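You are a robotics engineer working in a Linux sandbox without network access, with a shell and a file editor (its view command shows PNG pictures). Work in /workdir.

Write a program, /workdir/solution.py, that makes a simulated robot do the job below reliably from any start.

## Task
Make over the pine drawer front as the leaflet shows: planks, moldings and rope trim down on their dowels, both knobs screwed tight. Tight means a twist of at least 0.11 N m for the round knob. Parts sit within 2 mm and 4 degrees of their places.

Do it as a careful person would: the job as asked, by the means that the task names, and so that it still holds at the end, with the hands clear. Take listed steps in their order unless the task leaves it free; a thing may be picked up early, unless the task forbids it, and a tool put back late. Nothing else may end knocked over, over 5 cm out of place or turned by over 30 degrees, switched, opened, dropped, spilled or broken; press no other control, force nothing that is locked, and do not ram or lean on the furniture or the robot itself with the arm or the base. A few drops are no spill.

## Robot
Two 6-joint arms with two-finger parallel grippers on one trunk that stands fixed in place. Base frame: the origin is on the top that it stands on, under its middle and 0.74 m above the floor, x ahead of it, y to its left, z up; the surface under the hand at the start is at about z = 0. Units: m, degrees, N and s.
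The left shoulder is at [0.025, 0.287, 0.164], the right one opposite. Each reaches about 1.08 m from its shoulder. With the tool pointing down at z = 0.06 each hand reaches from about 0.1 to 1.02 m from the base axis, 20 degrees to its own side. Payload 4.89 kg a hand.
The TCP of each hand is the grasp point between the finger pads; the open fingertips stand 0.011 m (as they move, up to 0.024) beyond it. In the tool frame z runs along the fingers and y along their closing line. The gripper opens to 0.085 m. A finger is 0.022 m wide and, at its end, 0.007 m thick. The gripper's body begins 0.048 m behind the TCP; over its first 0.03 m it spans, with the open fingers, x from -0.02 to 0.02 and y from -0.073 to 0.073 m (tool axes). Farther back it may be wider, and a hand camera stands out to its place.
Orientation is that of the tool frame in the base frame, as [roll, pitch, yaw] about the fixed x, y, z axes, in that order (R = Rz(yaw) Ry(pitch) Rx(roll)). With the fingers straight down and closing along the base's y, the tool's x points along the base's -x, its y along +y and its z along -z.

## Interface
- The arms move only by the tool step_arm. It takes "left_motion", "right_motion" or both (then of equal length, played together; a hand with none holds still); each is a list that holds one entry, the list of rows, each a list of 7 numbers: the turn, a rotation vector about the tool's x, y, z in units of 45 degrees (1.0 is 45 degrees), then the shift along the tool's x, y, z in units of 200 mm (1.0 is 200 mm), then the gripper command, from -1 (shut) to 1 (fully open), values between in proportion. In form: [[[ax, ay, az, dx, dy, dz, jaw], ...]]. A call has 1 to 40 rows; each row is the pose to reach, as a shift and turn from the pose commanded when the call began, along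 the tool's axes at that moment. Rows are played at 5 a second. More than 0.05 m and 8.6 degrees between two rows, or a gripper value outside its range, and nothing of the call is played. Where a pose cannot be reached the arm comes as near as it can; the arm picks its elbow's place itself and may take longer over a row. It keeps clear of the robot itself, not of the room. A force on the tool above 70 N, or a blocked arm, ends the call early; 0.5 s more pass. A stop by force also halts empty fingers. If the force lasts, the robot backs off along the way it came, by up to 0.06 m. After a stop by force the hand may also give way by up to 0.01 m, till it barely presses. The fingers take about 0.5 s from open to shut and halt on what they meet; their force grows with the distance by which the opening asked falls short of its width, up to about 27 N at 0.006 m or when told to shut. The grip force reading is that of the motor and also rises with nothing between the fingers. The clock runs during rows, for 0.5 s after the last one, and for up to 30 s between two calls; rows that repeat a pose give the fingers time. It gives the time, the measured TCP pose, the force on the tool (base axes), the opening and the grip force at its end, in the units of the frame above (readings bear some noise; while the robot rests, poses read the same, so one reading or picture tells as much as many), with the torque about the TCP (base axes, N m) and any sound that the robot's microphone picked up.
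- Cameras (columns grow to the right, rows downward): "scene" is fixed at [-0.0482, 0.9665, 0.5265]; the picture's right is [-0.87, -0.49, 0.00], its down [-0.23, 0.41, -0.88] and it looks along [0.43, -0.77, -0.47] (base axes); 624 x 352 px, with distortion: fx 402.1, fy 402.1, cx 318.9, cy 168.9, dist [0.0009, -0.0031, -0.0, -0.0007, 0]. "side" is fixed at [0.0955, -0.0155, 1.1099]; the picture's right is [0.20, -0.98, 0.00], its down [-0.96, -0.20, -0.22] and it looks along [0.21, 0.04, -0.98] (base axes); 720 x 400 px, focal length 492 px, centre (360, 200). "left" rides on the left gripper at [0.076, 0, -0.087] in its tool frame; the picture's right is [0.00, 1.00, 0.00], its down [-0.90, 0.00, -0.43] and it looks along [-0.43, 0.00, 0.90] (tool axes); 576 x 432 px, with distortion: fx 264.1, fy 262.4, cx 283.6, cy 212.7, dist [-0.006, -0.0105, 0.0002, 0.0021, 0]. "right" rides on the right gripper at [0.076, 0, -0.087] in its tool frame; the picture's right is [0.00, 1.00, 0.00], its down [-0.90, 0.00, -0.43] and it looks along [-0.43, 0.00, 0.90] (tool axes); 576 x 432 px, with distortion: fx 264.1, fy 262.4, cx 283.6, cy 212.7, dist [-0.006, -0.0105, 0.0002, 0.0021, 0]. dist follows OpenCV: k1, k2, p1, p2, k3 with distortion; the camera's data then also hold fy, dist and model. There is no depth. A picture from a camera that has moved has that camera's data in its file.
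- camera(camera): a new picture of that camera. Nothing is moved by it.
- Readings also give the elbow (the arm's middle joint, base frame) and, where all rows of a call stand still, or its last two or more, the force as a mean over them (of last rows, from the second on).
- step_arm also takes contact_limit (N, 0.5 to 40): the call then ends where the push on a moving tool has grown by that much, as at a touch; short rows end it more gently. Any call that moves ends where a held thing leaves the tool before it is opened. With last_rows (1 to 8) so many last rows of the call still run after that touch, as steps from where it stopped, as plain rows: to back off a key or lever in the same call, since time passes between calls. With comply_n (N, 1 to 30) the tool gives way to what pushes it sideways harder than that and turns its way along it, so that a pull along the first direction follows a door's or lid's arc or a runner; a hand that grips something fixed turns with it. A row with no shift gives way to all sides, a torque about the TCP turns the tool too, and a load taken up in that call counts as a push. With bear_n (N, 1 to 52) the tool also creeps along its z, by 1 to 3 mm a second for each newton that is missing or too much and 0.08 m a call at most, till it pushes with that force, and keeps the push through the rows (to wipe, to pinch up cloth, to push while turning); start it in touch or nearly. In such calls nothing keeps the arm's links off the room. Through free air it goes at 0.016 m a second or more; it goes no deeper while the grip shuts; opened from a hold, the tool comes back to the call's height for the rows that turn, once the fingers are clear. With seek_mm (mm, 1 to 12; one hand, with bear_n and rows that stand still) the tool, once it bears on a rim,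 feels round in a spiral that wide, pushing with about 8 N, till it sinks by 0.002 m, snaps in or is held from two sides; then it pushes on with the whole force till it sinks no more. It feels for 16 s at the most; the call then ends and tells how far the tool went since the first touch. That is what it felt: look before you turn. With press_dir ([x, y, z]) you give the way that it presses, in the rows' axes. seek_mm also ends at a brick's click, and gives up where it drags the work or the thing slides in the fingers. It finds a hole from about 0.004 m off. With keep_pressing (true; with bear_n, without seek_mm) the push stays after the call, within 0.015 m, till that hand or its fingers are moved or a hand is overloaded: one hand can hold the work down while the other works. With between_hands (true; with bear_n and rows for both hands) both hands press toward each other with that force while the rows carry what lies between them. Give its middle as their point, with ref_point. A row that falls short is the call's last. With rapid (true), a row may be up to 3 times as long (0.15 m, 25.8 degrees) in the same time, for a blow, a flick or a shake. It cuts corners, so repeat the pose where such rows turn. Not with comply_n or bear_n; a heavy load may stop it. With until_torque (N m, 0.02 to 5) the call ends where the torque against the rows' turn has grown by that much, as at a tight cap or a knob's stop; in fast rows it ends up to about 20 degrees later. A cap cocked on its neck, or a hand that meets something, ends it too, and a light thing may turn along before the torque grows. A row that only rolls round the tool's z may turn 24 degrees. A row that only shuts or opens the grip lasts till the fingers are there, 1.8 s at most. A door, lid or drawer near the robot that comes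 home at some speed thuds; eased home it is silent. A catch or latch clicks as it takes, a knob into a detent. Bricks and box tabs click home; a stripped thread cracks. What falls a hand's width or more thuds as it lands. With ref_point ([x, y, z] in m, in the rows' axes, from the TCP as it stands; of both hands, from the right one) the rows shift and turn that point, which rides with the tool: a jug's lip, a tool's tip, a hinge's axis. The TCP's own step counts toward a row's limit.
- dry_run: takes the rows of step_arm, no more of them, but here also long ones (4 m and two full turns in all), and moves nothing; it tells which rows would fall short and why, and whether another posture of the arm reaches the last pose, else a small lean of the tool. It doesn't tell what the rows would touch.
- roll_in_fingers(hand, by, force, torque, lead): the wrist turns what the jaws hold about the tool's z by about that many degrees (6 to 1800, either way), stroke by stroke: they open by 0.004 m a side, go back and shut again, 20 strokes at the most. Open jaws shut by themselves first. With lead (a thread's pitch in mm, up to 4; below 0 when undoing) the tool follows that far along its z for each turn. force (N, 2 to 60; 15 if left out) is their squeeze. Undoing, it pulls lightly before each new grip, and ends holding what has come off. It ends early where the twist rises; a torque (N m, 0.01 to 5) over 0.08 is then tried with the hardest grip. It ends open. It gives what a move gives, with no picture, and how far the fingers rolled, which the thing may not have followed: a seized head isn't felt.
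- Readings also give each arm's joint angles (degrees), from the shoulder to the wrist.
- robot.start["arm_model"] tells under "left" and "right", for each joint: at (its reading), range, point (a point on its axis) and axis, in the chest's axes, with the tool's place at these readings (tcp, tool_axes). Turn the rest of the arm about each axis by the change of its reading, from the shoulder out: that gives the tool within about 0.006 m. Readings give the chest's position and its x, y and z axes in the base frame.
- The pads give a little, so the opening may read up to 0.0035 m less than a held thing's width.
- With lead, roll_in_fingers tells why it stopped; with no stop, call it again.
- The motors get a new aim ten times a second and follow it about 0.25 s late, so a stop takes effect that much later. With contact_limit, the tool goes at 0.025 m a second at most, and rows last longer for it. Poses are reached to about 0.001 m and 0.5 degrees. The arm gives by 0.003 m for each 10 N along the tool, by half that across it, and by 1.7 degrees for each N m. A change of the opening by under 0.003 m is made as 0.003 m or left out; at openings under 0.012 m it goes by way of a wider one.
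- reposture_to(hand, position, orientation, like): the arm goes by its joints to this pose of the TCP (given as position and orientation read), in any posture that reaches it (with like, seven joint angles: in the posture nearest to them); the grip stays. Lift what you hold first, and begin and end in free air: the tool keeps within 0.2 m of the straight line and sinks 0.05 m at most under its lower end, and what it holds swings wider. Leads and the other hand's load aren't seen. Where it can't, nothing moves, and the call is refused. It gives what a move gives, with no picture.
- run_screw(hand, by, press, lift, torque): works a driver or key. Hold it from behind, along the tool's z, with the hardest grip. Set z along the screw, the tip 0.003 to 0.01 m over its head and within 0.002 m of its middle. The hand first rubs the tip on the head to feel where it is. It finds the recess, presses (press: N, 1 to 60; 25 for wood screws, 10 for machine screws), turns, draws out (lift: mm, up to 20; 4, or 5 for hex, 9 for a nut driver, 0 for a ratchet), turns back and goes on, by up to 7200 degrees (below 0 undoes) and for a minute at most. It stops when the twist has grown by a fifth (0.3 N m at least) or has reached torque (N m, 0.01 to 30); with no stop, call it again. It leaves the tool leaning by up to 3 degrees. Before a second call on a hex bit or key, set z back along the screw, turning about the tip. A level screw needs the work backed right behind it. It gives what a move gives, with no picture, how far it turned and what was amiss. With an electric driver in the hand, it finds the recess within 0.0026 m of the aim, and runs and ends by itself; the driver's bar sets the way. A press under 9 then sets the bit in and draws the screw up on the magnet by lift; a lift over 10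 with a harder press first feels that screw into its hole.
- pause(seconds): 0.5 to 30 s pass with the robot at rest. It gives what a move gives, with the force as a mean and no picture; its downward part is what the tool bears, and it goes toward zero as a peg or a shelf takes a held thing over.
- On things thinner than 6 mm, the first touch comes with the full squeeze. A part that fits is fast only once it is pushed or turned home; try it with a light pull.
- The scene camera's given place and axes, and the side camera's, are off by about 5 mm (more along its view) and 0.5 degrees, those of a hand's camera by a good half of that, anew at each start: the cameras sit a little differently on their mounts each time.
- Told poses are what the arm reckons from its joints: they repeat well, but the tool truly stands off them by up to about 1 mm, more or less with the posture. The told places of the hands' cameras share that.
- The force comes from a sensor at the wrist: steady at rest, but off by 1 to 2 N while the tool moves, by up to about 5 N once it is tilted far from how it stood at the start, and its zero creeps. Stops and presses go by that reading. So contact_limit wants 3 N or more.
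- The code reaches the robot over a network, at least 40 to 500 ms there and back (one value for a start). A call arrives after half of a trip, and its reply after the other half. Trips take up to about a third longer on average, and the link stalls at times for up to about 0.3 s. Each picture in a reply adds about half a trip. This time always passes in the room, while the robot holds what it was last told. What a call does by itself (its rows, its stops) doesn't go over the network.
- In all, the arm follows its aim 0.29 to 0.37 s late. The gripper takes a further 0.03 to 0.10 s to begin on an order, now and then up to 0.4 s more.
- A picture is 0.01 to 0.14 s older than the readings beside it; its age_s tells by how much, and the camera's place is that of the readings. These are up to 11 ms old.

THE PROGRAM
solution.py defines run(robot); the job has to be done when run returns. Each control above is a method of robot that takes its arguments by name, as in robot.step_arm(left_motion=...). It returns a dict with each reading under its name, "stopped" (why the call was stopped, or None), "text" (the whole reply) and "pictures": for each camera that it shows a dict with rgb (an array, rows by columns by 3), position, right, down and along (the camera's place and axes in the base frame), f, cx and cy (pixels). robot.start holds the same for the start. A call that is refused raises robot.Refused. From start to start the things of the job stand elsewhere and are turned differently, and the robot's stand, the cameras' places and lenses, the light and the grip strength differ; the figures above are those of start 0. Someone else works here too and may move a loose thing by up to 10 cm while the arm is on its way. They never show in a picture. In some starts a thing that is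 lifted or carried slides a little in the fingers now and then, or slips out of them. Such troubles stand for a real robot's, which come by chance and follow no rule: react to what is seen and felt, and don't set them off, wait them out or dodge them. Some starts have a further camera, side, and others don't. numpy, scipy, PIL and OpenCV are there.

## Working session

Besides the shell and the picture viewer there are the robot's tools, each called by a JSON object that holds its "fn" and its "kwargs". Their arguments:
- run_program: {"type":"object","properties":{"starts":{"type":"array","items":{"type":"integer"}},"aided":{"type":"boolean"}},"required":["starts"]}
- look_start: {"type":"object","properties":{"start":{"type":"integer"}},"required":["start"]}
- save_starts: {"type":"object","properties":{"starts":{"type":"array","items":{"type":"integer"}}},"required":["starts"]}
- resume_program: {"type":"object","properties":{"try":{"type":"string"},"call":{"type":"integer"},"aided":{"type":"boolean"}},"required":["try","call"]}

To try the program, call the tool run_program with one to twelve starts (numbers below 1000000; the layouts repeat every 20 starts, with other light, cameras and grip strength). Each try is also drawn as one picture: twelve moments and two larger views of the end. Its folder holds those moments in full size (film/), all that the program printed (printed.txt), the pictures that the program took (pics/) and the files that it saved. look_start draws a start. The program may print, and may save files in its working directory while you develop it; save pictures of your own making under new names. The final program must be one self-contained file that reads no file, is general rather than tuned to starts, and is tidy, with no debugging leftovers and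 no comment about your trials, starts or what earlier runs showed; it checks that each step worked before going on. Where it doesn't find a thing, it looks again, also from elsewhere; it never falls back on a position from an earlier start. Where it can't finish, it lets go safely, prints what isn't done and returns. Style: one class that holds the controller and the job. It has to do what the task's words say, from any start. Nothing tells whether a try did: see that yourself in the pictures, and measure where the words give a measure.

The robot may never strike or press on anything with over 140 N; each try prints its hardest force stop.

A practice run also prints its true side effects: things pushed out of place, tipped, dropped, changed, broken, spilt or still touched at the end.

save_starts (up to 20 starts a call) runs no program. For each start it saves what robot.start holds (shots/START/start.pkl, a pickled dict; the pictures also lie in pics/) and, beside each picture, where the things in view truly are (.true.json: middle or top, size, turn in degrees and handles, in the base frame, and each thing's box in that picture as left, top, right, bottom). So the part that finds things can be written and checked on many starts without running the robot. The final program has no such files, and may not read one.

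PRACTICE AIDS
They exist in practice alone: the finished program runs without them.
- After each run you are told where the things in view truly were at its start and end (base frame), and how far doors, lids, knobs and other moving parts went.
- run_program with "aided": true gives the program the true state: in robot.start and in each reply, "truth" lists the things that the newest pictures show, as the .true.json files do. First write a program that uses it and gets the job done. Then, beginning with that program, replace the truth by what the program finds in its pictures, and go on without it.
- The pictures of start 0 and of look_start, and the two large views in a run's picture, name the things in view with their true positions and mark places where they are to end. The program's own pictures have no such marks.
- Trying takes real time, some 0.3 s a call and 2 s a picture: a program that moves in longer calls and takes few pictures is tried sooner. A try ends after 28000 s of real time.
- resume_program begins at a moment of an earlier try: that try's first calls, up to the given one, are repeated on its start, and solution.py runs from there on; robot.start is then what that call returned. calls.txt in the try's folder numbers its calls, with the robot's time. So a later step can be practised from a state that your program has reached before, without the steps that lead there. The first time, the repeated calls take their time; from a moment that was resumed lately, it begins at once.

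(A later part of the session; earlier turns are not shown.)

```bash
cd /workdir/dev; ls -la; cat mk.sh; cat a_vision.py
```

```text
total 308
drwxr-xr-x 2 agent agent  4096 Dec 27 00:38 .
drwxr-xr-x 7 agent agent  4096 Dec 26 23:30 ..
-rw-r--r-- 1 agent agent 26349 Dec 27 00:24 a_vision.py
-rw-r--r-- 1 agent agent 24726 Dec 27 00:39 b_job.py
-rw-r--r-- 1 agent agent  8696 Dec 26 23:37 ba_left.pkl
-rw-r--r-- 1 agent agent  8480 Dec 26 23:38 ba_right.pkl
-rw-r--r-- 1 agent agent  2129 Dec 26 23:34 base.py
-rw-r--r-- 1 agent agent  3840 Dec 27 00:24 c_log.py
-rw-r--r-- 1 agent agent 13083 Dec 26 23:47 ctl0.py
-rw-r--r-- 1 agent agent  1513 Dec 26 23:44 dbg.py
-rw-r--r-- 1 agent agent  1902 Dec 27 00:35 dbg2.py
-rw-r--r-- 1 agent agent  1201 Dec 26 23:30 ex1.py
-rw-r--r-- 1 agent agent  2450 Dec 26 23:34 ex2.py
-rw-r--r-- 1 agent agent  1729 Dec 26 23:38 ex3.py
-rw-r--r-- 1 agent agent  1616 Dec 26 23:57 ex4.py
-rw-r--r-- 1 agent agent  3383 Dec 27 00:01 ex5.py
-rw-r--r-- 1 agent agent  2335 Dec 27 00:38 ex6.py
-rw-r--r-- 1 agent agent 51075 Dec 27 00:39 final.py
-rwxr-xr-x 1 agent agent   306 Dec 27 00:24 mk.sh
-rw-r--r-- 1 agent agent   683 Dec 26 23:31 mont.py
-rw-r--r-- 1 agent agent   457 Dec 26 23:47 mt6.pkl
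-rw-r--r-- 1 agent agent   481 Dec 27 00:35 show.py
-rw-r--r-- 1 agent agent   533 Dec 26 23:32 t1.py
-rw-r--r-- 1 agent agent  1752 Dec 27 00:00 t10.py
-rw-r--r-- 1 agent agent  1080 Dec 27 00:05 t11.py
-rw-r--r-- 1 agent agent  1907 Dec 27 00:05 t12.py
-rw-r--r-- 1 agent agent  1011 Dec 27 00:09 t13.py
-rw-r--r-- 1 agent agent  1780 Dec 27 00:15 t14.py
-rw-r--r-- 1 agent agent  1885 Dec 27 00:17 t15.py
-rw-r--r-- 1 agent agent   675 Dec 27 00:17 t16.py
-rw-r--r-- 1 agent agent  1033 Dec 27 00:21 t17.py
-rw-r--r-- 1 agent agent   524 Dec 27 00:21 t18.py
-rw-r--r-- 1 agent agent  1291 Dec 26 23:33 t2.py
-rw-r--r-- 1 agent agent   972 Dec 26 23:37 t3.py
-rw-r--r-- 1 agent agent  2492 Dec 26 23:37 t4.py
-rw-r--r-- 1 agent agent  1335 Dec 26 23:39 t5.py
-rw-r--r-- 1 agent agent   517 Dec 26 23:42 t6.py
-rw-r--r-- 1 agent agent  1460 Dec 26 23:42 t7.py
-rw-r--r-- 1 agent agent  1328 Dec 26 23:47 t8.py
-rw-r--r-- 1 agent agent   491 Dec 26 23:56 t9.py
-rw-r--r-- 1 agent agent 17340 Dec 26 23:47 v_core.py
-rw-r--r-- 1 agent agent  3388 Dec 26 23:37 vis.py
#!/bin/bash
cd /workdir/dev
cat a_vision.py b_job.py > final.py
if [ "$1" = final ]; then cp final.py ../solution.py; else cat final.py c_log.py > ../solution.py; fi
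python3 -c "import ast;ast.parse(open('../solution.py').read())" && awk 'length>120{print FILENAME": "FNR" long"}' final.py; wc -l final.py
"""Makes over the pine drawer front: planks, moldings, rope trim and knobs.

The hands' cameras chart the work board and measure each part by its outline. A part is set over
its pins, lowered by touch and pressed home; a knob is stood on its stud and screwed to a torque.
Whenever a check fails, the part is laid aside, the board is charted anew and the step is repeated.

A pose is [x, y, z, roll, pitch, yaw] in metres and degrees. A thing has its origin in the middle
of its underside and x along its length. A hand with no roll, pitch or yaw points straight down,
with its camera toward the robot.
"""
import math
from types import SimpleNamespace

import cv2
import numpy as np
from scipy.spatial.transform import Rotation

# ---------------------------------------------------------------- the kit

BOARD_TOP = 0.009
DOWEL = ((0.003, 0.0), (0.003, 0.0055), (0.0018, 0.008))   # (radius, height) of foot, shoulder and tip
STUD = ((0.003, 0.012), (0.003, 0.0192), (0.0023, 0.020))   # the part that stands above the planks
MOLDING = [(-0.011, 0), (-0.011, 0.014), (-0.009, 0.0162), (-0.006, 0.017), (0.006, 0.0157),
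           (0.011, 0.0135), (0.011, 0)]
ROPE = [(-0.007, 0), (-0.007, 0.011), (-0.003, 0.0152), (0, 0.016), (0.003, 0.0152), (0.007, 0.011), (0.007, 0)]
TWIST = 0.0108   # distance between the rope's strands
KNOB_HEAD = [(0.0115, 0.0215), (0.018, 0.0235), (0.018, 0.0285), (0.013, 0.033), (0.004, 0.035)]
KNOB_FOOT = [(0.011, 0), (0.011, 0.002), (0.0075, 0.008)]
KNOB_NECK = [(0.0075, 0.008), (0.0085, 0.0215)]


def prism(length, profile, mitred=False):
    """Corners of a bar with this (y, z) profile; a mitred bar has its long edge on the -y side."""
    edge = min(y for y, _ in profile)
    return np.array([(side * (length / 2 - mitred * (y - edge)), y, z) for y, z in profile for side in (-1, 1)])


def block(length, width, height):
    return prism(length, [(side * width / 2, z) for side in (-1, 1) for z in (0, height)])


def ring(radius, height, count=24):
    angle = np.linspace(0, 2 * np.pi, count, endpoint=False)
    return np.c_[radius * np.cos(angle), radius * np.sin(angle), np.full(count, height)]


def turned(profile):
    return np.vstack([ring(radius, height) for radius, height in profile])


def kind_of(bodies, tint, grip=0.0, entry=0.0, mitred=False):
    """A kind of thing, made of convex bodies.

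    grip is how far above its underside the fingertips take it; entry is how high above its seat it
    may stop, still held, once the pins are in its holes (a finger meets the neighbouring part).
    """
    length, width, height = np.ptp(np.vstack(bodies), axis=0)
    return SimpleNamespace(bodies=bodies, length=length, width=width, height=height, tint=tint, grip=grip,
                           entry=entry, mitred=mitred)


KINDS = {
    'front': kind_of([block(0.3396, 0.1656, 0.0177)], 'pine'),
    'dark plank': kind_of([block(0.295, 0.0343, 0.012)], 'plank', 0.003, 0.0035),
    'drilled plank': kind_of([block(0.295, 0.0343, 0.012)], 'plank', 0.005, 0.010),
    'long molding': kind_of([prism(0.339, MOLDING, True)], 'grey', 0.009, 0.0056, True),
    'short molding': kind_of([prism(0.149, MOLDING, True)], 'grey', 0.009, 0.0056, True),
    'rope trim': kind_of([prism(0.340, ROPE)], 'grey', 0.012, 0.006),
    'knob': kind_of([turned(KNOB_HEAD), turned(KNOB_NECK), turned(KNOB_FOOT)], 'grey', 0.020),
}
FACE = 0.018   # height of the drawer front's face


def place_of(name, x, y, yaw, outward, pin=DOWEL, span=0.0, z=FACE):
    """A place on the drawer front, with the way away from its neighbours and its pins at +-span."""
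    return SimpleNamespace(name=name, pose=np.array([x, y, z, 0, 0, yaw]), outward=np.array([*outward, 0]),
                           pin=pin, span=span)


PLACES = [   # in the leaflet's order
    place_of('dark plank', 0, 0.0433, 0, (0, 1), span=0.115),
    place_of('dark plank', 0, -0.0273, 0, (0, -1), span=0.115),
    place_of('drilled plank', 0, 0.008, 0, (0, 1), STUD, span=0.085),
    place_of('long molding', 0, 0.072, 180, (0, 1), span=0.100),
    place_of('long molding', 0, -0.056, 0, (0, -1), span=0.100),
    place_of('short molding', -0.159, 0.008, -90, (-1, 0), span=0.035),
    place_of('short molding', 0.159, 0.008, 90, (1, 0), span=0.035),
    place_of('rope trim', 0, -0.0756, 0, (0, -1), span=0.060),
    place_of('knob', -0.085, 0.008, 0, (0, 0), STUD, z=FACE + 0.012),
    place_of('knob', 0.085, 0.008, 0, (0, 0), STUD, z=FACE + 0.012),
]

# Kinds that look alike on the chart, with their footprint; the first of two bears a mark.
FAMILIES = [
    (('drilled plank', 'dark plank'), 0.295, 0.034),
    (('rope trim', 'long molding'), 0.325, 0.018),
    (('short molding',), 0.127, 0.022),
    (('knob',), 0.028, 0.028),
]

# Colours, as (log red - log blue, log green - the mean of both); glare draws them toward grey.
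TINTS = {
    'board': [(-0.08, 0.14), (0.05, 0.135)],
    'table': [(0.46, 0.07), (0.3, 0.065)],
    'pine': [(0.95, 0.055), (0.75, 0.01)],
    'plank': [(0.04, -0.04), (0.25, -0.075), (0.5, -0.1), (0.85, -0.06)],
    'grey': [(0.0, 0.008), (0.0, 0.04)],
}


# ---------------------------------------------------------------- geometry

def matrix(pose):
    frame = np.eye(4)
    frame[:3, :3] = Rotation.from_euler('xyz', pose[3:], degrees=True).as_matrix()
    frame[:3, 3] = pose[:3]
    return frame


def pose_of(frame):
    return np.r_[frame[:3, 3], Rotation.from_matrix(frame[:3, :3]).as_euler('xyz', degrees=True)]


def carry(frame, points):
    return np.asarray(points, float) @ frame[:3, :3].T + frame[:3, 3]


def wrap(angle, period=360.0):
    return (angle + period / 2) % period - period / 2


def shifted(pose, x=0.0, y=0.0, z=0.0, roll=0.0, pitch=0.0, yaw=0.0):
    """The pose moved along its level axes, and turned."""
    cos, sin = math.cos(math.radians(pose[5])), math.sin(math.radians(pose[5]))
    return np.add(pose, [x * cos - y * sin, x * sin + y * cos, z, roll, pitch, yaw])


def gap(pose, length, width, points):
    """Distance, seen from above, from a rectangle to points; negative inside it."""
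    cos, sin = math.cos(math.radians(pose[5])), math.sin(math.radians(pose[5]))
    local = (np.asarray(points)[..., :2] - pose[:2]) @ np.array([[cos, -sin], [sin, cos]])
    beyond = np.abs(local) - [length / 2, width / 2]
    return np.linalg.norm(np.maximum(beyond, 0), axis=-1) + np.minimum(beyond.max(-1), 0)


def pins_of(place):
    """Feet and shapes of a place's pins, in the drawer front's frame."""
    feet = [shifted(place.pose, x)[:2] for x in sorted({-place.span, place.span})]
    return [(np.r_[foot, FACE], place.pin) for foot in feet]


def fingertip(opening):
    """How far the fingertips stand beyond the TCP; the fingers swing on an arc."""
    return math.sqrt(0.05715 ** 2 - (opening / 2 - 0.0062) ** 2) - 0.03305


def gripper_blocks(opening):
    """Convex pieces, in the tool frame, that hide what lies behind them from the hand's camera."""
    tip, half = fingertip(opening), opening / 2
    pieces = [[(x, y, z) for x in (-0.019, 0.019) for y in (-0.04, 0.04) for z in (-0.075, -0.05)]]
    for side in (-1, 1):
        pad = [(half, tip), (half + 0.013, tip), (half + 0.018, tip - 0.04), (half, tip - 0.04)]
        links = [(half + 0.004, tip - 0.036), (half + 0.034, tip - 0.038), (0.072, -0.075), (0.01, -0.075)]
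        pieces.append([(x, side * y, z) for x in (-0.012, 0.012) for y, z in pad])
        pieces.append([(x, side * y, z) for x in (-0.016, 0.016) for y, z in links])
    return [np.array(piece) for piece in pieces]


# ---------------------------------------------------------------- pictures

def camera_frame(picture):
    frame = np.eye(4)
    frame[:3, :3] = Rotation.from_matrix(np.c_[picture['right'], picture['down'], picture['along']]).as_matrix()
    frame[:3, 3] = picture['position']
    return frame


def balanced(rgb):
    """The picture with its colour cast taken out, going by the green work board."""
    image = rgb.astype(np.float32)
    red, green, blue = np.log(cv2.blur(image, (5, 5))[::3, ::3] + 2).transpose(2, 0, 1)
    board = (green - (red + blue) / 2 > 0.085) & (green - red > 0.06) & (green > math.log(30))
    if board.sum() > 300:
        image *= np.exp([np.median((green - red)[board]) - 0.18, 0, np.median((green - blue)[board]) - 0.11],
                        dtype=np.float32)
    return image


def make_view(picture, hand, tool, mount, opening):
    """A picture of a hand's camera, placed by the hand's pose and the camera's mount."""
    view = SimpleNamespace(image=balanced(picture['rgb']), hand=hand, tool=tool, camera=tool @ mount,
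                           fx=picture['f'], fy=picture.get('fy', picture['f']), cx=picture['cx'], cy=picture['cy'],
                           dist=np.asarray(picture.get('dist', np.zeros(5)), float))
    view.gripper = cover(view, [carry(tool, piece) for piece in gripper_blocks(opening)], 4)
    return view


def project(view, points):
    """Pixels of points in the base frame."""
    local = (np.asarray(points, float) - view.camera[:3, 3]) @ view.camera[:3, :3]
    depth = np.maximum(local[..., 2], 0.004)
    x, y = local[..., 0] / depth, local[..., 1] / depth
    k1, k2, p1, p2, k3 = view.dist
    r = np.minimum(x * x + y * y, 2.5)
    gain = 1 + r * (k1 + r * (k2 + r * k3))
    near = r < 2.5
    return np.stack([view.fx * (x * gain + near * (2 * p1 * x * y + p2 * (r + 2 * x * x))) + view.cx,
                     view.fy * (y * gain + near * (2 * p2 * x * y + p1 * (r + 2 * y * y))) + view.cy], -1)


def on_plane(view, pixel, height):
    """The point at this height that a pixel shows."""
    lens = np.array([[view.fx, 0, view.cx], [0, view.fy, view.cy], [0, 0, 1]])
    ray = view.camera[:3, :3] @ np.r_[cv2.undistortPoints(np.array([[pixel]], float), lens, view.dist)[0, 0], 1]
    return view.camera[:3, 3] + ray * (height - view.camera[2, 3]) / ray[2]


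def sample(image, pixels, method=cv2.INTER_LINEAR):
    pixels = np.asarray(pixels, np.float32)
    return cv2.remap(image, pixels[..., 0], pixels[..., 1], method, borderMode=cv2.BORDER_REPLICATE)


def greenness(image):
    """Positive on the work board, about zero on grey and negative on wood."""
    return image[..., 1] - 0.7 * image[..., 0] - 0.3 * image[..., 2]


def cover(view, pieces, margin=0):
    """Mask of the pixels that these convex pieces cover."""
    mask = np.zeros(view.image.shape[:2], np.uint8)
    for piece in pieces:
        hull = cv2.convexHull(np.clip(project(view, piece), -8000, 8000).round().astype(np.int32))
        cv2.fillConvexPoly(mask, hull, 1)
    return cv2.dilate(mask, cv2.getStructuringElement(cv2.MORPH_ELLIPSE, (2 * margin + 1,) * 2)) > 0


def in_sight(hidden, pixels, border=3):
    height, width = hidden.shape
    col, row = np.moveaxis(np.round(pixels).astype(int), -1, 0)
    inside = (col >= border) & (col < width - border) & (row >= border) & (row < height - border)
    return inside & ~hidden[np.clip(row, 0, height - 1), np.clip(col, 0, width - 1)]


# ---------------------------------------------------------------- measuring a pose

def outline(view, corners, frame):
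    """Points on the outline of a convex body (its own frame), their pixels, outward normals and runs."""
    pixels = project(view, carry(frame, corners))
    first = cv2.convexHull(pixels.astype(np.float32), returnPoints=False)[:, 0]
    runs = corners[np.roll(first, -1)] - corners[first]
    lengths = np.minimum(np.linalg.norm(pixels[np.roll(first, -1)] - pixels[first], axis=1), 1500)
    lengths[np.linalg.norm(runs, axis=1) < 0.05] *= 2   # short sides are few, so they are sampled densely
    marks = np.interp(np.arange(1.5, lengths.sum(), 3), np.r_[0, np.cumsum(lengths)], np.arange(len(first) + 1))
    side = np.minimum(marks.astype(int), len(first) - 1)
    points = corners[first[side]] + (marks - side)[:, None] * runs[side]
    runs = runs[side] / (np.linalg.norm(runs[side], axis=1, keepdims=True) + 1e-12)
    at = project(view, carry(frame, points))
    along = project(view, carry(frame, points + 1e-4 * runs)) - at
    along /= np.linalg.norm(along, axis=1, keepdims=True) + 1e-12
    return points, at, np.c_[along[:, 1], -along[:, 0]], runs


def find_edges(view, at, normals, reach):
    """Along each normal: the offset of the best edge (pixels), its strength, and whether the board lies beyond."""
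    steps = np.arange(-reach - 3, reach + 3.01, 0.5)
    tangents = np.c_[-normals[:, 1], normals[:, 0]]
    lines = at[:, None] + steps[None, :, None] * normals[:, None]
    colours = np.mean([sample(view.image, lines + s * tangents[:, None]) for s in (-1.5, -0.5, 0.5, 1.5)], 0)
    colours = cv2.GaussianBlur(colours, (5, 1), 1.0)
    on_board = (greenness(colours) / (colours[..., 1] + 5))[:, steps > 0].max(1) > 0.085
    change = colours[:, 6:-2] - colours[:, 2:-6]
    level = colours[:, 4:-4, 1] + 25
    any_edge = np.sqrt(greenness(change) ** 2 + (0.3 * change.mean(2)) ** 2
                       + (0.3 * (change[..., 0] - change[..., 2])) ** 2)
    slope = np.where(on_board[:, None], greenness(change), any_edge)
    steps = steps[4:-4]
    best = np.argmax(slope * np.exp(-0.5 * (steps / (1.2 * reach)) ** 2), 1)
    inner = np.clip(best, 1, len(steps) - 2)
    rows = np.arange(len(at))
    before, peak, after = slope[rows, inner - 1], slope[rows, inner], slope[rows, inner + 1]
    fine = np.clip(0.5 * (after - before) / np.maximum(2 * peak - before - after, 1e-6), -1, 1)
    return steps[inner] + 0.5 * fine, np.where(best == inner, peak / level[rows, inner], 0), on_board


def find_pin(view, frame, shape, reach):
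    """Pixel of the tip of a dowel or stud expected at this frame, and how well it matches (0 to 1)."""
    circles = [project(view, carry(frame, ring(radius, height))) for radius, height in shape]
    low, high = np.floor(np.vstack(circles).min(0)) - 3, np.ceil(np.vstack(circles).max(0)) + 3
    width, height = (high - low + 1).astype(int)
    zoom = 5
    labels = np.zeros((height * zoom, width * zoom), np.uint8)
    for label, points in enumerate((np.vstack(circles[:2]), np.vstack(circles[1:]), circles[2]), 1):
        hull = cv2.convexHull(np.round(((points - low + 0.5) * zoom - 0.5) * 16).astype(np.int32))
        cv2.fillConvexPoly(labels, hull, label, cv2.LINE_8, 4)
    ys, xs = np.mgrid[:height * zoom, :width * zoom].astype(np.float32) / zoom
    shades = [(labels == label) * ramp for label in range(4)
              for ramp in (np.float32(1), xs - width / 2, ys - height / 2)[:1 if label == 3 else 3]]
    shades = [cv2.resize(cv2.GaussianBlur(shade, (0, 0), 0.6 * zoom), (width, height), interpolation=cv2.INTER_AREA)
              for shade in shades]
    near = cv2.dilate(cv2.resize(labels, (width, height), interpolation=cv2.INTER_NEAREST),
                      cv2.getStructuringElement(cv2.MORPH_ELLIPSE, (5, 5))) > 0
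    pixels = np.argwhere(near)[:, ::-1] + low
    with_pin = np.linalg.qr(np.array([shade[near] for shade in shades], float).T)[0]
    without = np.linalg.qr(np.c_[np.ones(len(pixels)), pixels - pixels.mean(0)])[0]
    shift = np.zeros(2)
    for span, step in ((reach, 1.0), (0.75, 0.25), (0.2, 0.1)):
        grid = np.arange(-span, span + 1e-6, step)
        shifts = np.stack(np.meshgrid(grid, grid), -1).reshape(-1, 2) + shift
        seen = sample(view.image, pixels[None] + shifts[:, None], cv2.INTER_CUBIC).astype(float).transpose(0, 2, 1)
        total = (seen ** 2).sum((1, 2))
        left_over = [total - ((seen @ basis) ** 2).sum((1, 2)) for basis in (with_pin, without)]
        match = 1 - left_over[0] / (left_over[1] + 1)
        shift = shifts[np.argmax(match)]
    return project(view, carry(frame, [0, 0, shape[2][1]])) + shift, match.max()


def observe(view, frame, bodies, pins, hiders, reach):
    """Measures the outline of convex bodies, and the pins that ride on the same frame.

    Each row holds a point of the frame, the pixel where it was seen, the direction in which that
    pixel counts, a weight (0: not found) and what it is: a side (0), an end (-1, 1) or a pin (2).
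    With pins, the bodies are the drawer front's, and only upper edges against the board count.
    """
    hidden = view.gripper | cover(view, hiders, 3)
    rows = [np.zeros((0, 9))]
    for index, corners in enumerate(bodies):
        points, at, normals, runs = outline(view, corners, frame)
        keep = in_sight(hidden, at)
        if keep.any() and len(bodies) > 1:
            others = [carry(frame, body) for other, body in enumerate(bodies) if other != index]
            keep &= in_sight(cover(view, others, 1), at + 2 * normals)
        if pins:
            keep &= points[:, 2] > corners[:, 2].min() + 0.7 * np.ptp(corners[:, 2])
        if keep.any():
            offset, strength, on_board = find_edges(view, at[keep], normals[keep], reach)
            weight = np.where(strength > 0.018, np.minimum(strength / 0.05, 1), 0)
            end = np.sign(points[keep, 0]) * (np.abs(runs[keep, 0]) < 0.9)
            found = np.c_[points[keep], at[keep] + offset[:, None] * normals[keep], normals[keep], weight, end]
            rows.append(found[on_board] if pins else found)
    for foot, shape in pins if reach <= 4 else ():
        pin = frame @ matrix(np.r_[foot, 0, 0, 0])
        around = project(view, carry(pin, np.vstack([ring(0.004, height, 6) for _, height in shape])))
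        taller = [carry(frame, body) for body in bodies if body[:, 2].max() > FACE + shape[0][1] + 0.002]
        if in_sight(hidden, around, 4).all() and in_sight(cover(view, taller), around).all():
            pixel, match = find_pin(view, pin, shape, reach)
            rows += [np.r_[foot + [0, 0, shape[2][1]], pixel, way, 12 * (match > 0.75), 2][None] for way in np.eye(2)]
    return np.vstack(rows)


def misses(view, frame, rows):
    return ((project(view, carry(frame, rows[:, :3])) - rows[:, 3:5]) * rows[:, 5:7]).sum(1)


def robust_solve(residuals, start, spread, weights, scales):
    """Least squares that sheds outliers; spread is how far each value may stray from zero (0: fixed)."""
    values = np.array(start, float)
    free = np.flatnonzero(spread)
    unit = np.asarray(spread, float)[free]
    for scale in scales:
        error = residuals(values)
        slopes = np.array([(residuals(values + np.eye(len(values))[k] * u * 1e-3) - error) / 1e-3
                           for k, u in zip(free, unit)]).T
        weight = weights / (1 + (error / scale) ** 2) ** 2
        normal = slopes.T @ (slopes * weight[:, None]) + np.eye(len(free))
        values[free] -= unit * np.linalg.solve(normal, slopes.T @ (error * weight) + values[free] / unit)
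    doubt = np.zeros(len(values))
    doubt[free] = unit * np.sqrt(np.diag(np.linalg.inv(normal)))
    return values, doubt


def fit_pose(views, guess, bodies, spread, reaches=(12, 6, 3, 2), pins=(), hiders=()):
    """Refines a pose so that the thing's outline and pins fall where the pictures show them.

    Gives the pose, its change from the guess and its doubt (both along the guess's level axes), the
    share of the outline that fits, that share at the worse end, and how many pins fit.
    """
    change = np.zeros(6)
    for reach in reaches:
        seen = [(view, observe(view, matrix(shifted(guess, *change)), bodies, pins, hiders, reach)) for view in views]
        weights, labels = np.vstack([rows for _, rows in seen])[:, 7:].T
        if np.count_nonzero(weights) < 10:
            return SimpleNamespace(pose=np.array(guess), change=np.zeros(6), doubt=np.array(spread), share=0.0,
                                   ends=0.0, pins=0, seen=seen)

        def residuals(values):
            frame = matrix(shifted(guess, *values))
            return np.concatenate([misses(view, frame, rows) for view, rows in seen])
        change, doubt = robust_solve(residuals, change, spread, weights, [2 * reach, reach, reach / 2, reach / 2])
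    close = (np.abs(residuals(change)) < 1.2) & (weights > 0)

    def share(among):
        return close[among].sum() / max(among.sum(), 1)
    return SimpleNamespace(pose=shifted(guess, *change), change=change, doubt=doubt, share=share(labels != 2),
                           ends=min(share(labels == -1), share(labels == 1)),
                           pins=int(close[labels == 2].reshape(-1, 2).all(1).sum()), seen=seen)


ALL_PINS = [pin for place in PLACES if place.span for pin in pins_of(place)]


def fit_bare_front(view, guess):
    """Pose of the bare drawer front in one picture, whichever way round it lies."""
    fits = [fit_pose([view], shifted(guess, yaw=turn), KINDS['front'].bodies, (0.01, 0.01, 0.006, 0.5, 0.5, 3),
                     (16, 8, 4, 2), ALL_PINS) for turn in (0, 180)]
    return max(fits, key=lambda fit: fit.pins)


def fit_mount(fits, told):
    """How a hand's camera sits on its mount, from several views of the bare drawer front.

    Gives the mount, the drawer front's pose, and the share of what was seen that fits in the worst view.
    """
    seen = [fit.seen[0] for fit in fits]
    front = np.r_[fits[0].pose[:2], BOARD_TOP, 0, 0, fits[0].pose[5]]

    def residuals(values):
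        for view, _ in seen:
            view.camera = view.tool @ told @ matrix(values[:6])
        return [misses(view, matrix(shifted(front, *values[6:])), rows) for view, rows in seen]
    spread = [0.003, 0.003, 0.006, 0.3, 0.3, 0.3, 0.02, 0.02, 0.001, 0.1, 0.1, 5]
    weights = 0.05 * np.concatenate([rows[:, 7] for _, rows in seen])
    values, _ = robust_solve(lambda trial: np.concatenate(residuals(trial)), np.zeros(12), spread, weights,
                             [30, 15, 8, 4, 2, 1.5, 1.5, 1.5])
    worst = min(np.sum(np.abs(error) < 1.2) / max(len(error), 1) for error in residuals(values))
    return told @ matrix(values[:6]), shifted(front, *values[6:8], yaw=values[11]), worst


# ---------------------------------------------------------------- the chart of the work board

CELL = 0.002
GRID = np.stack(np.meshgrid(np.arange(0.04, 0.72, CELL), np.arange(-0.60, 0.72, CELL), indexing='ij'), -1)


def colours_at(views, points):
    """Colours of a sheet of points, each taken from the pictures that see it most squarely from above."""
    total, weights = np.zeros(points.shape), np.zeros(points.shape[:2])
    for view in views:
        pixels = project(view, points)
        rays = view.camera[:3, 3] - points
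        weight = in_sight(view.gripper, pixels) * (rays[..., 2] / np.linalg.norm(rays, axis=-1)) ** 40
        total += weight[..., None] * sample(cv2.GaussianBlur(view.image, (0, 0), 0.6), pixels)
        weights += weight
    return total / np.maximum(weights, 1e-30)[..., None]


def chart(views, heights):
    """For each tint, how likely each cell of the grid shows it at these heights."""
    colours = colours_at(views, np.dstack([GRID, np.broadcast_to(heights, GRID.shape[:2])]))
    red, green, blue = np.moveaxis(np.log(colours + 3), -1, 0)
    misfit = {tint: np.min([((red - blue - warm) / 0.13) ** 2 + ((green - (red + blue) / 2 - lush) / 0.022) ** 2
                            for warm, lush in samples], 0) for tint, samples in TINTS.items()}
    least = np.min(list(misfit.values()), 0)
    odds = {tint: np.exp((least - value) / 2) for tint, value in misfit.items()}
    scale = (colours[..., 1] > 0) / sum(odds.values())
    return {tint: (value * scale).astype(np.float32) for tint, value in odds.items()}


def find_board(views):
    """The work board's rectangle, with a mask of the big things round it (leaflet, walls), or None."""
    tints = chart(views, BOARD_TOP)
    green = cv2.morphologyEx((tints['board'] > 0.7).astype(np.uint8), cv2.MORPH_OPEN, np.ones((7, 7)))
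    if green.sum() < 5000:
        return None
    (x, y), (length, width), yaw = cv2.minAreaRect(GRID[green > 0].astype(np.float32))
    pose = np.array([x, y, BOARD_TOP, 0, 0, yaw])
    beyond = gap(pose, length, width, GRID)
    other = ((tints['table'] + tints['pine'] < 0.5) & (beyond > 0.008)).astype(np.uint8)
    _, labels, stats, _ = cv2.connectedComponentsWithStats(cv2.morphologyEx(other, cv2.MORPH_OPEN, np.ones((3, 3))))
    big = (stats[:, cv2.CC_STAT_AREA] * CELL ** 2 > 0.016)[labels] & (labels > 0)
    return SimpleNamespace(pose=pose, length=length, width=width,
                           foreign=cv2.dilate(big.astype(np.uint8), np.ones((5, 5))).astype(bool) | (beyond > 0.16))


def find_footprints(layer, length, width, count):
    """Level poses of up to count rectangles that have much of the layer under them and little round them."""
    half = int((math.hypot(length, width) / 2 + 0.02) / CELL)
    offsets = np.stack(np.mgrid[-half:half + 1, -half:half + 1], -1) * CELL
    scores, yaws = np.zeros(layer.shape), np.zeros(layer.shape)
    for yaw in np.arange(0, 180 if length > width else 1, 0.5 / length):
        pose = np.array([0, 0, 0, 0, 0, yaw])
        distance = gap(pose, length, width, offsets)
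        band = (distance > 0.004) & (distance < 0.012)
        ends = band & (gap(pose, 1.0, width, offsets) < 0)
        kernel = (distance < 0) / np.sum(distance < 0) - 0.5 * band / band.sum() - 0.25 * ends / ends.sum()
        score = cv2.filter2D(layer.astype(np.float32), -1, kernel.astype(np.float32), borderType=cv2.BORDER_CONSTANT)
        yaws[score > scores] = yaw
        scores = np.maximum(scores, score)
    poses = []
    while len(poses) < count and scores.max() > 0.55:
        cell = np.unravel_index(np.argmax(scores), scores.shape)
        poses.append(np.r_[GRID[cell], BOARD_TOP, 0, 0, yaws[cell]])
        scores[gap(poses[-1], 1.5 * length, 1.7 * width, GRID) < 0] = 0
    return poses


def mark_of(views, pose, name):
    """How clearly a bar shows the mark of this kind, the drilled plank's holes or the rope's twist (1: just so)."""
    along, across = np.arange(-0.13, 0.13, 0.001), np.arange(-0.004, 0.0041, 0.001)
    sheet = np.dstack([*np.meshgrid(along, across), np.full((len(across), len(along)), KINDS[name].height - 0.001)])
    shade = np.log(colours_at(views, carry(matrix(pose), sheet)).sum(2) + 10)
    ripple = cv2.GaussianBlur(shade, (0, 0), 1.0) - cv2.blur(shade, (25, 1))
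    if name == 'rope trim':
        phase = 2 * np.pi * along / TWIST
        waves = np.hypot(*[cv2.blur(ripple * wave(phase), (43, 1)) for wave in (np.cos, np.sin)])
        return np.median(waves, 1).max() / 0.012
    return min(np.abs(ripple[:, np.abs(along - x) < 0.01]).max() for x in (-0.085, 0.085)) / 0.2
```

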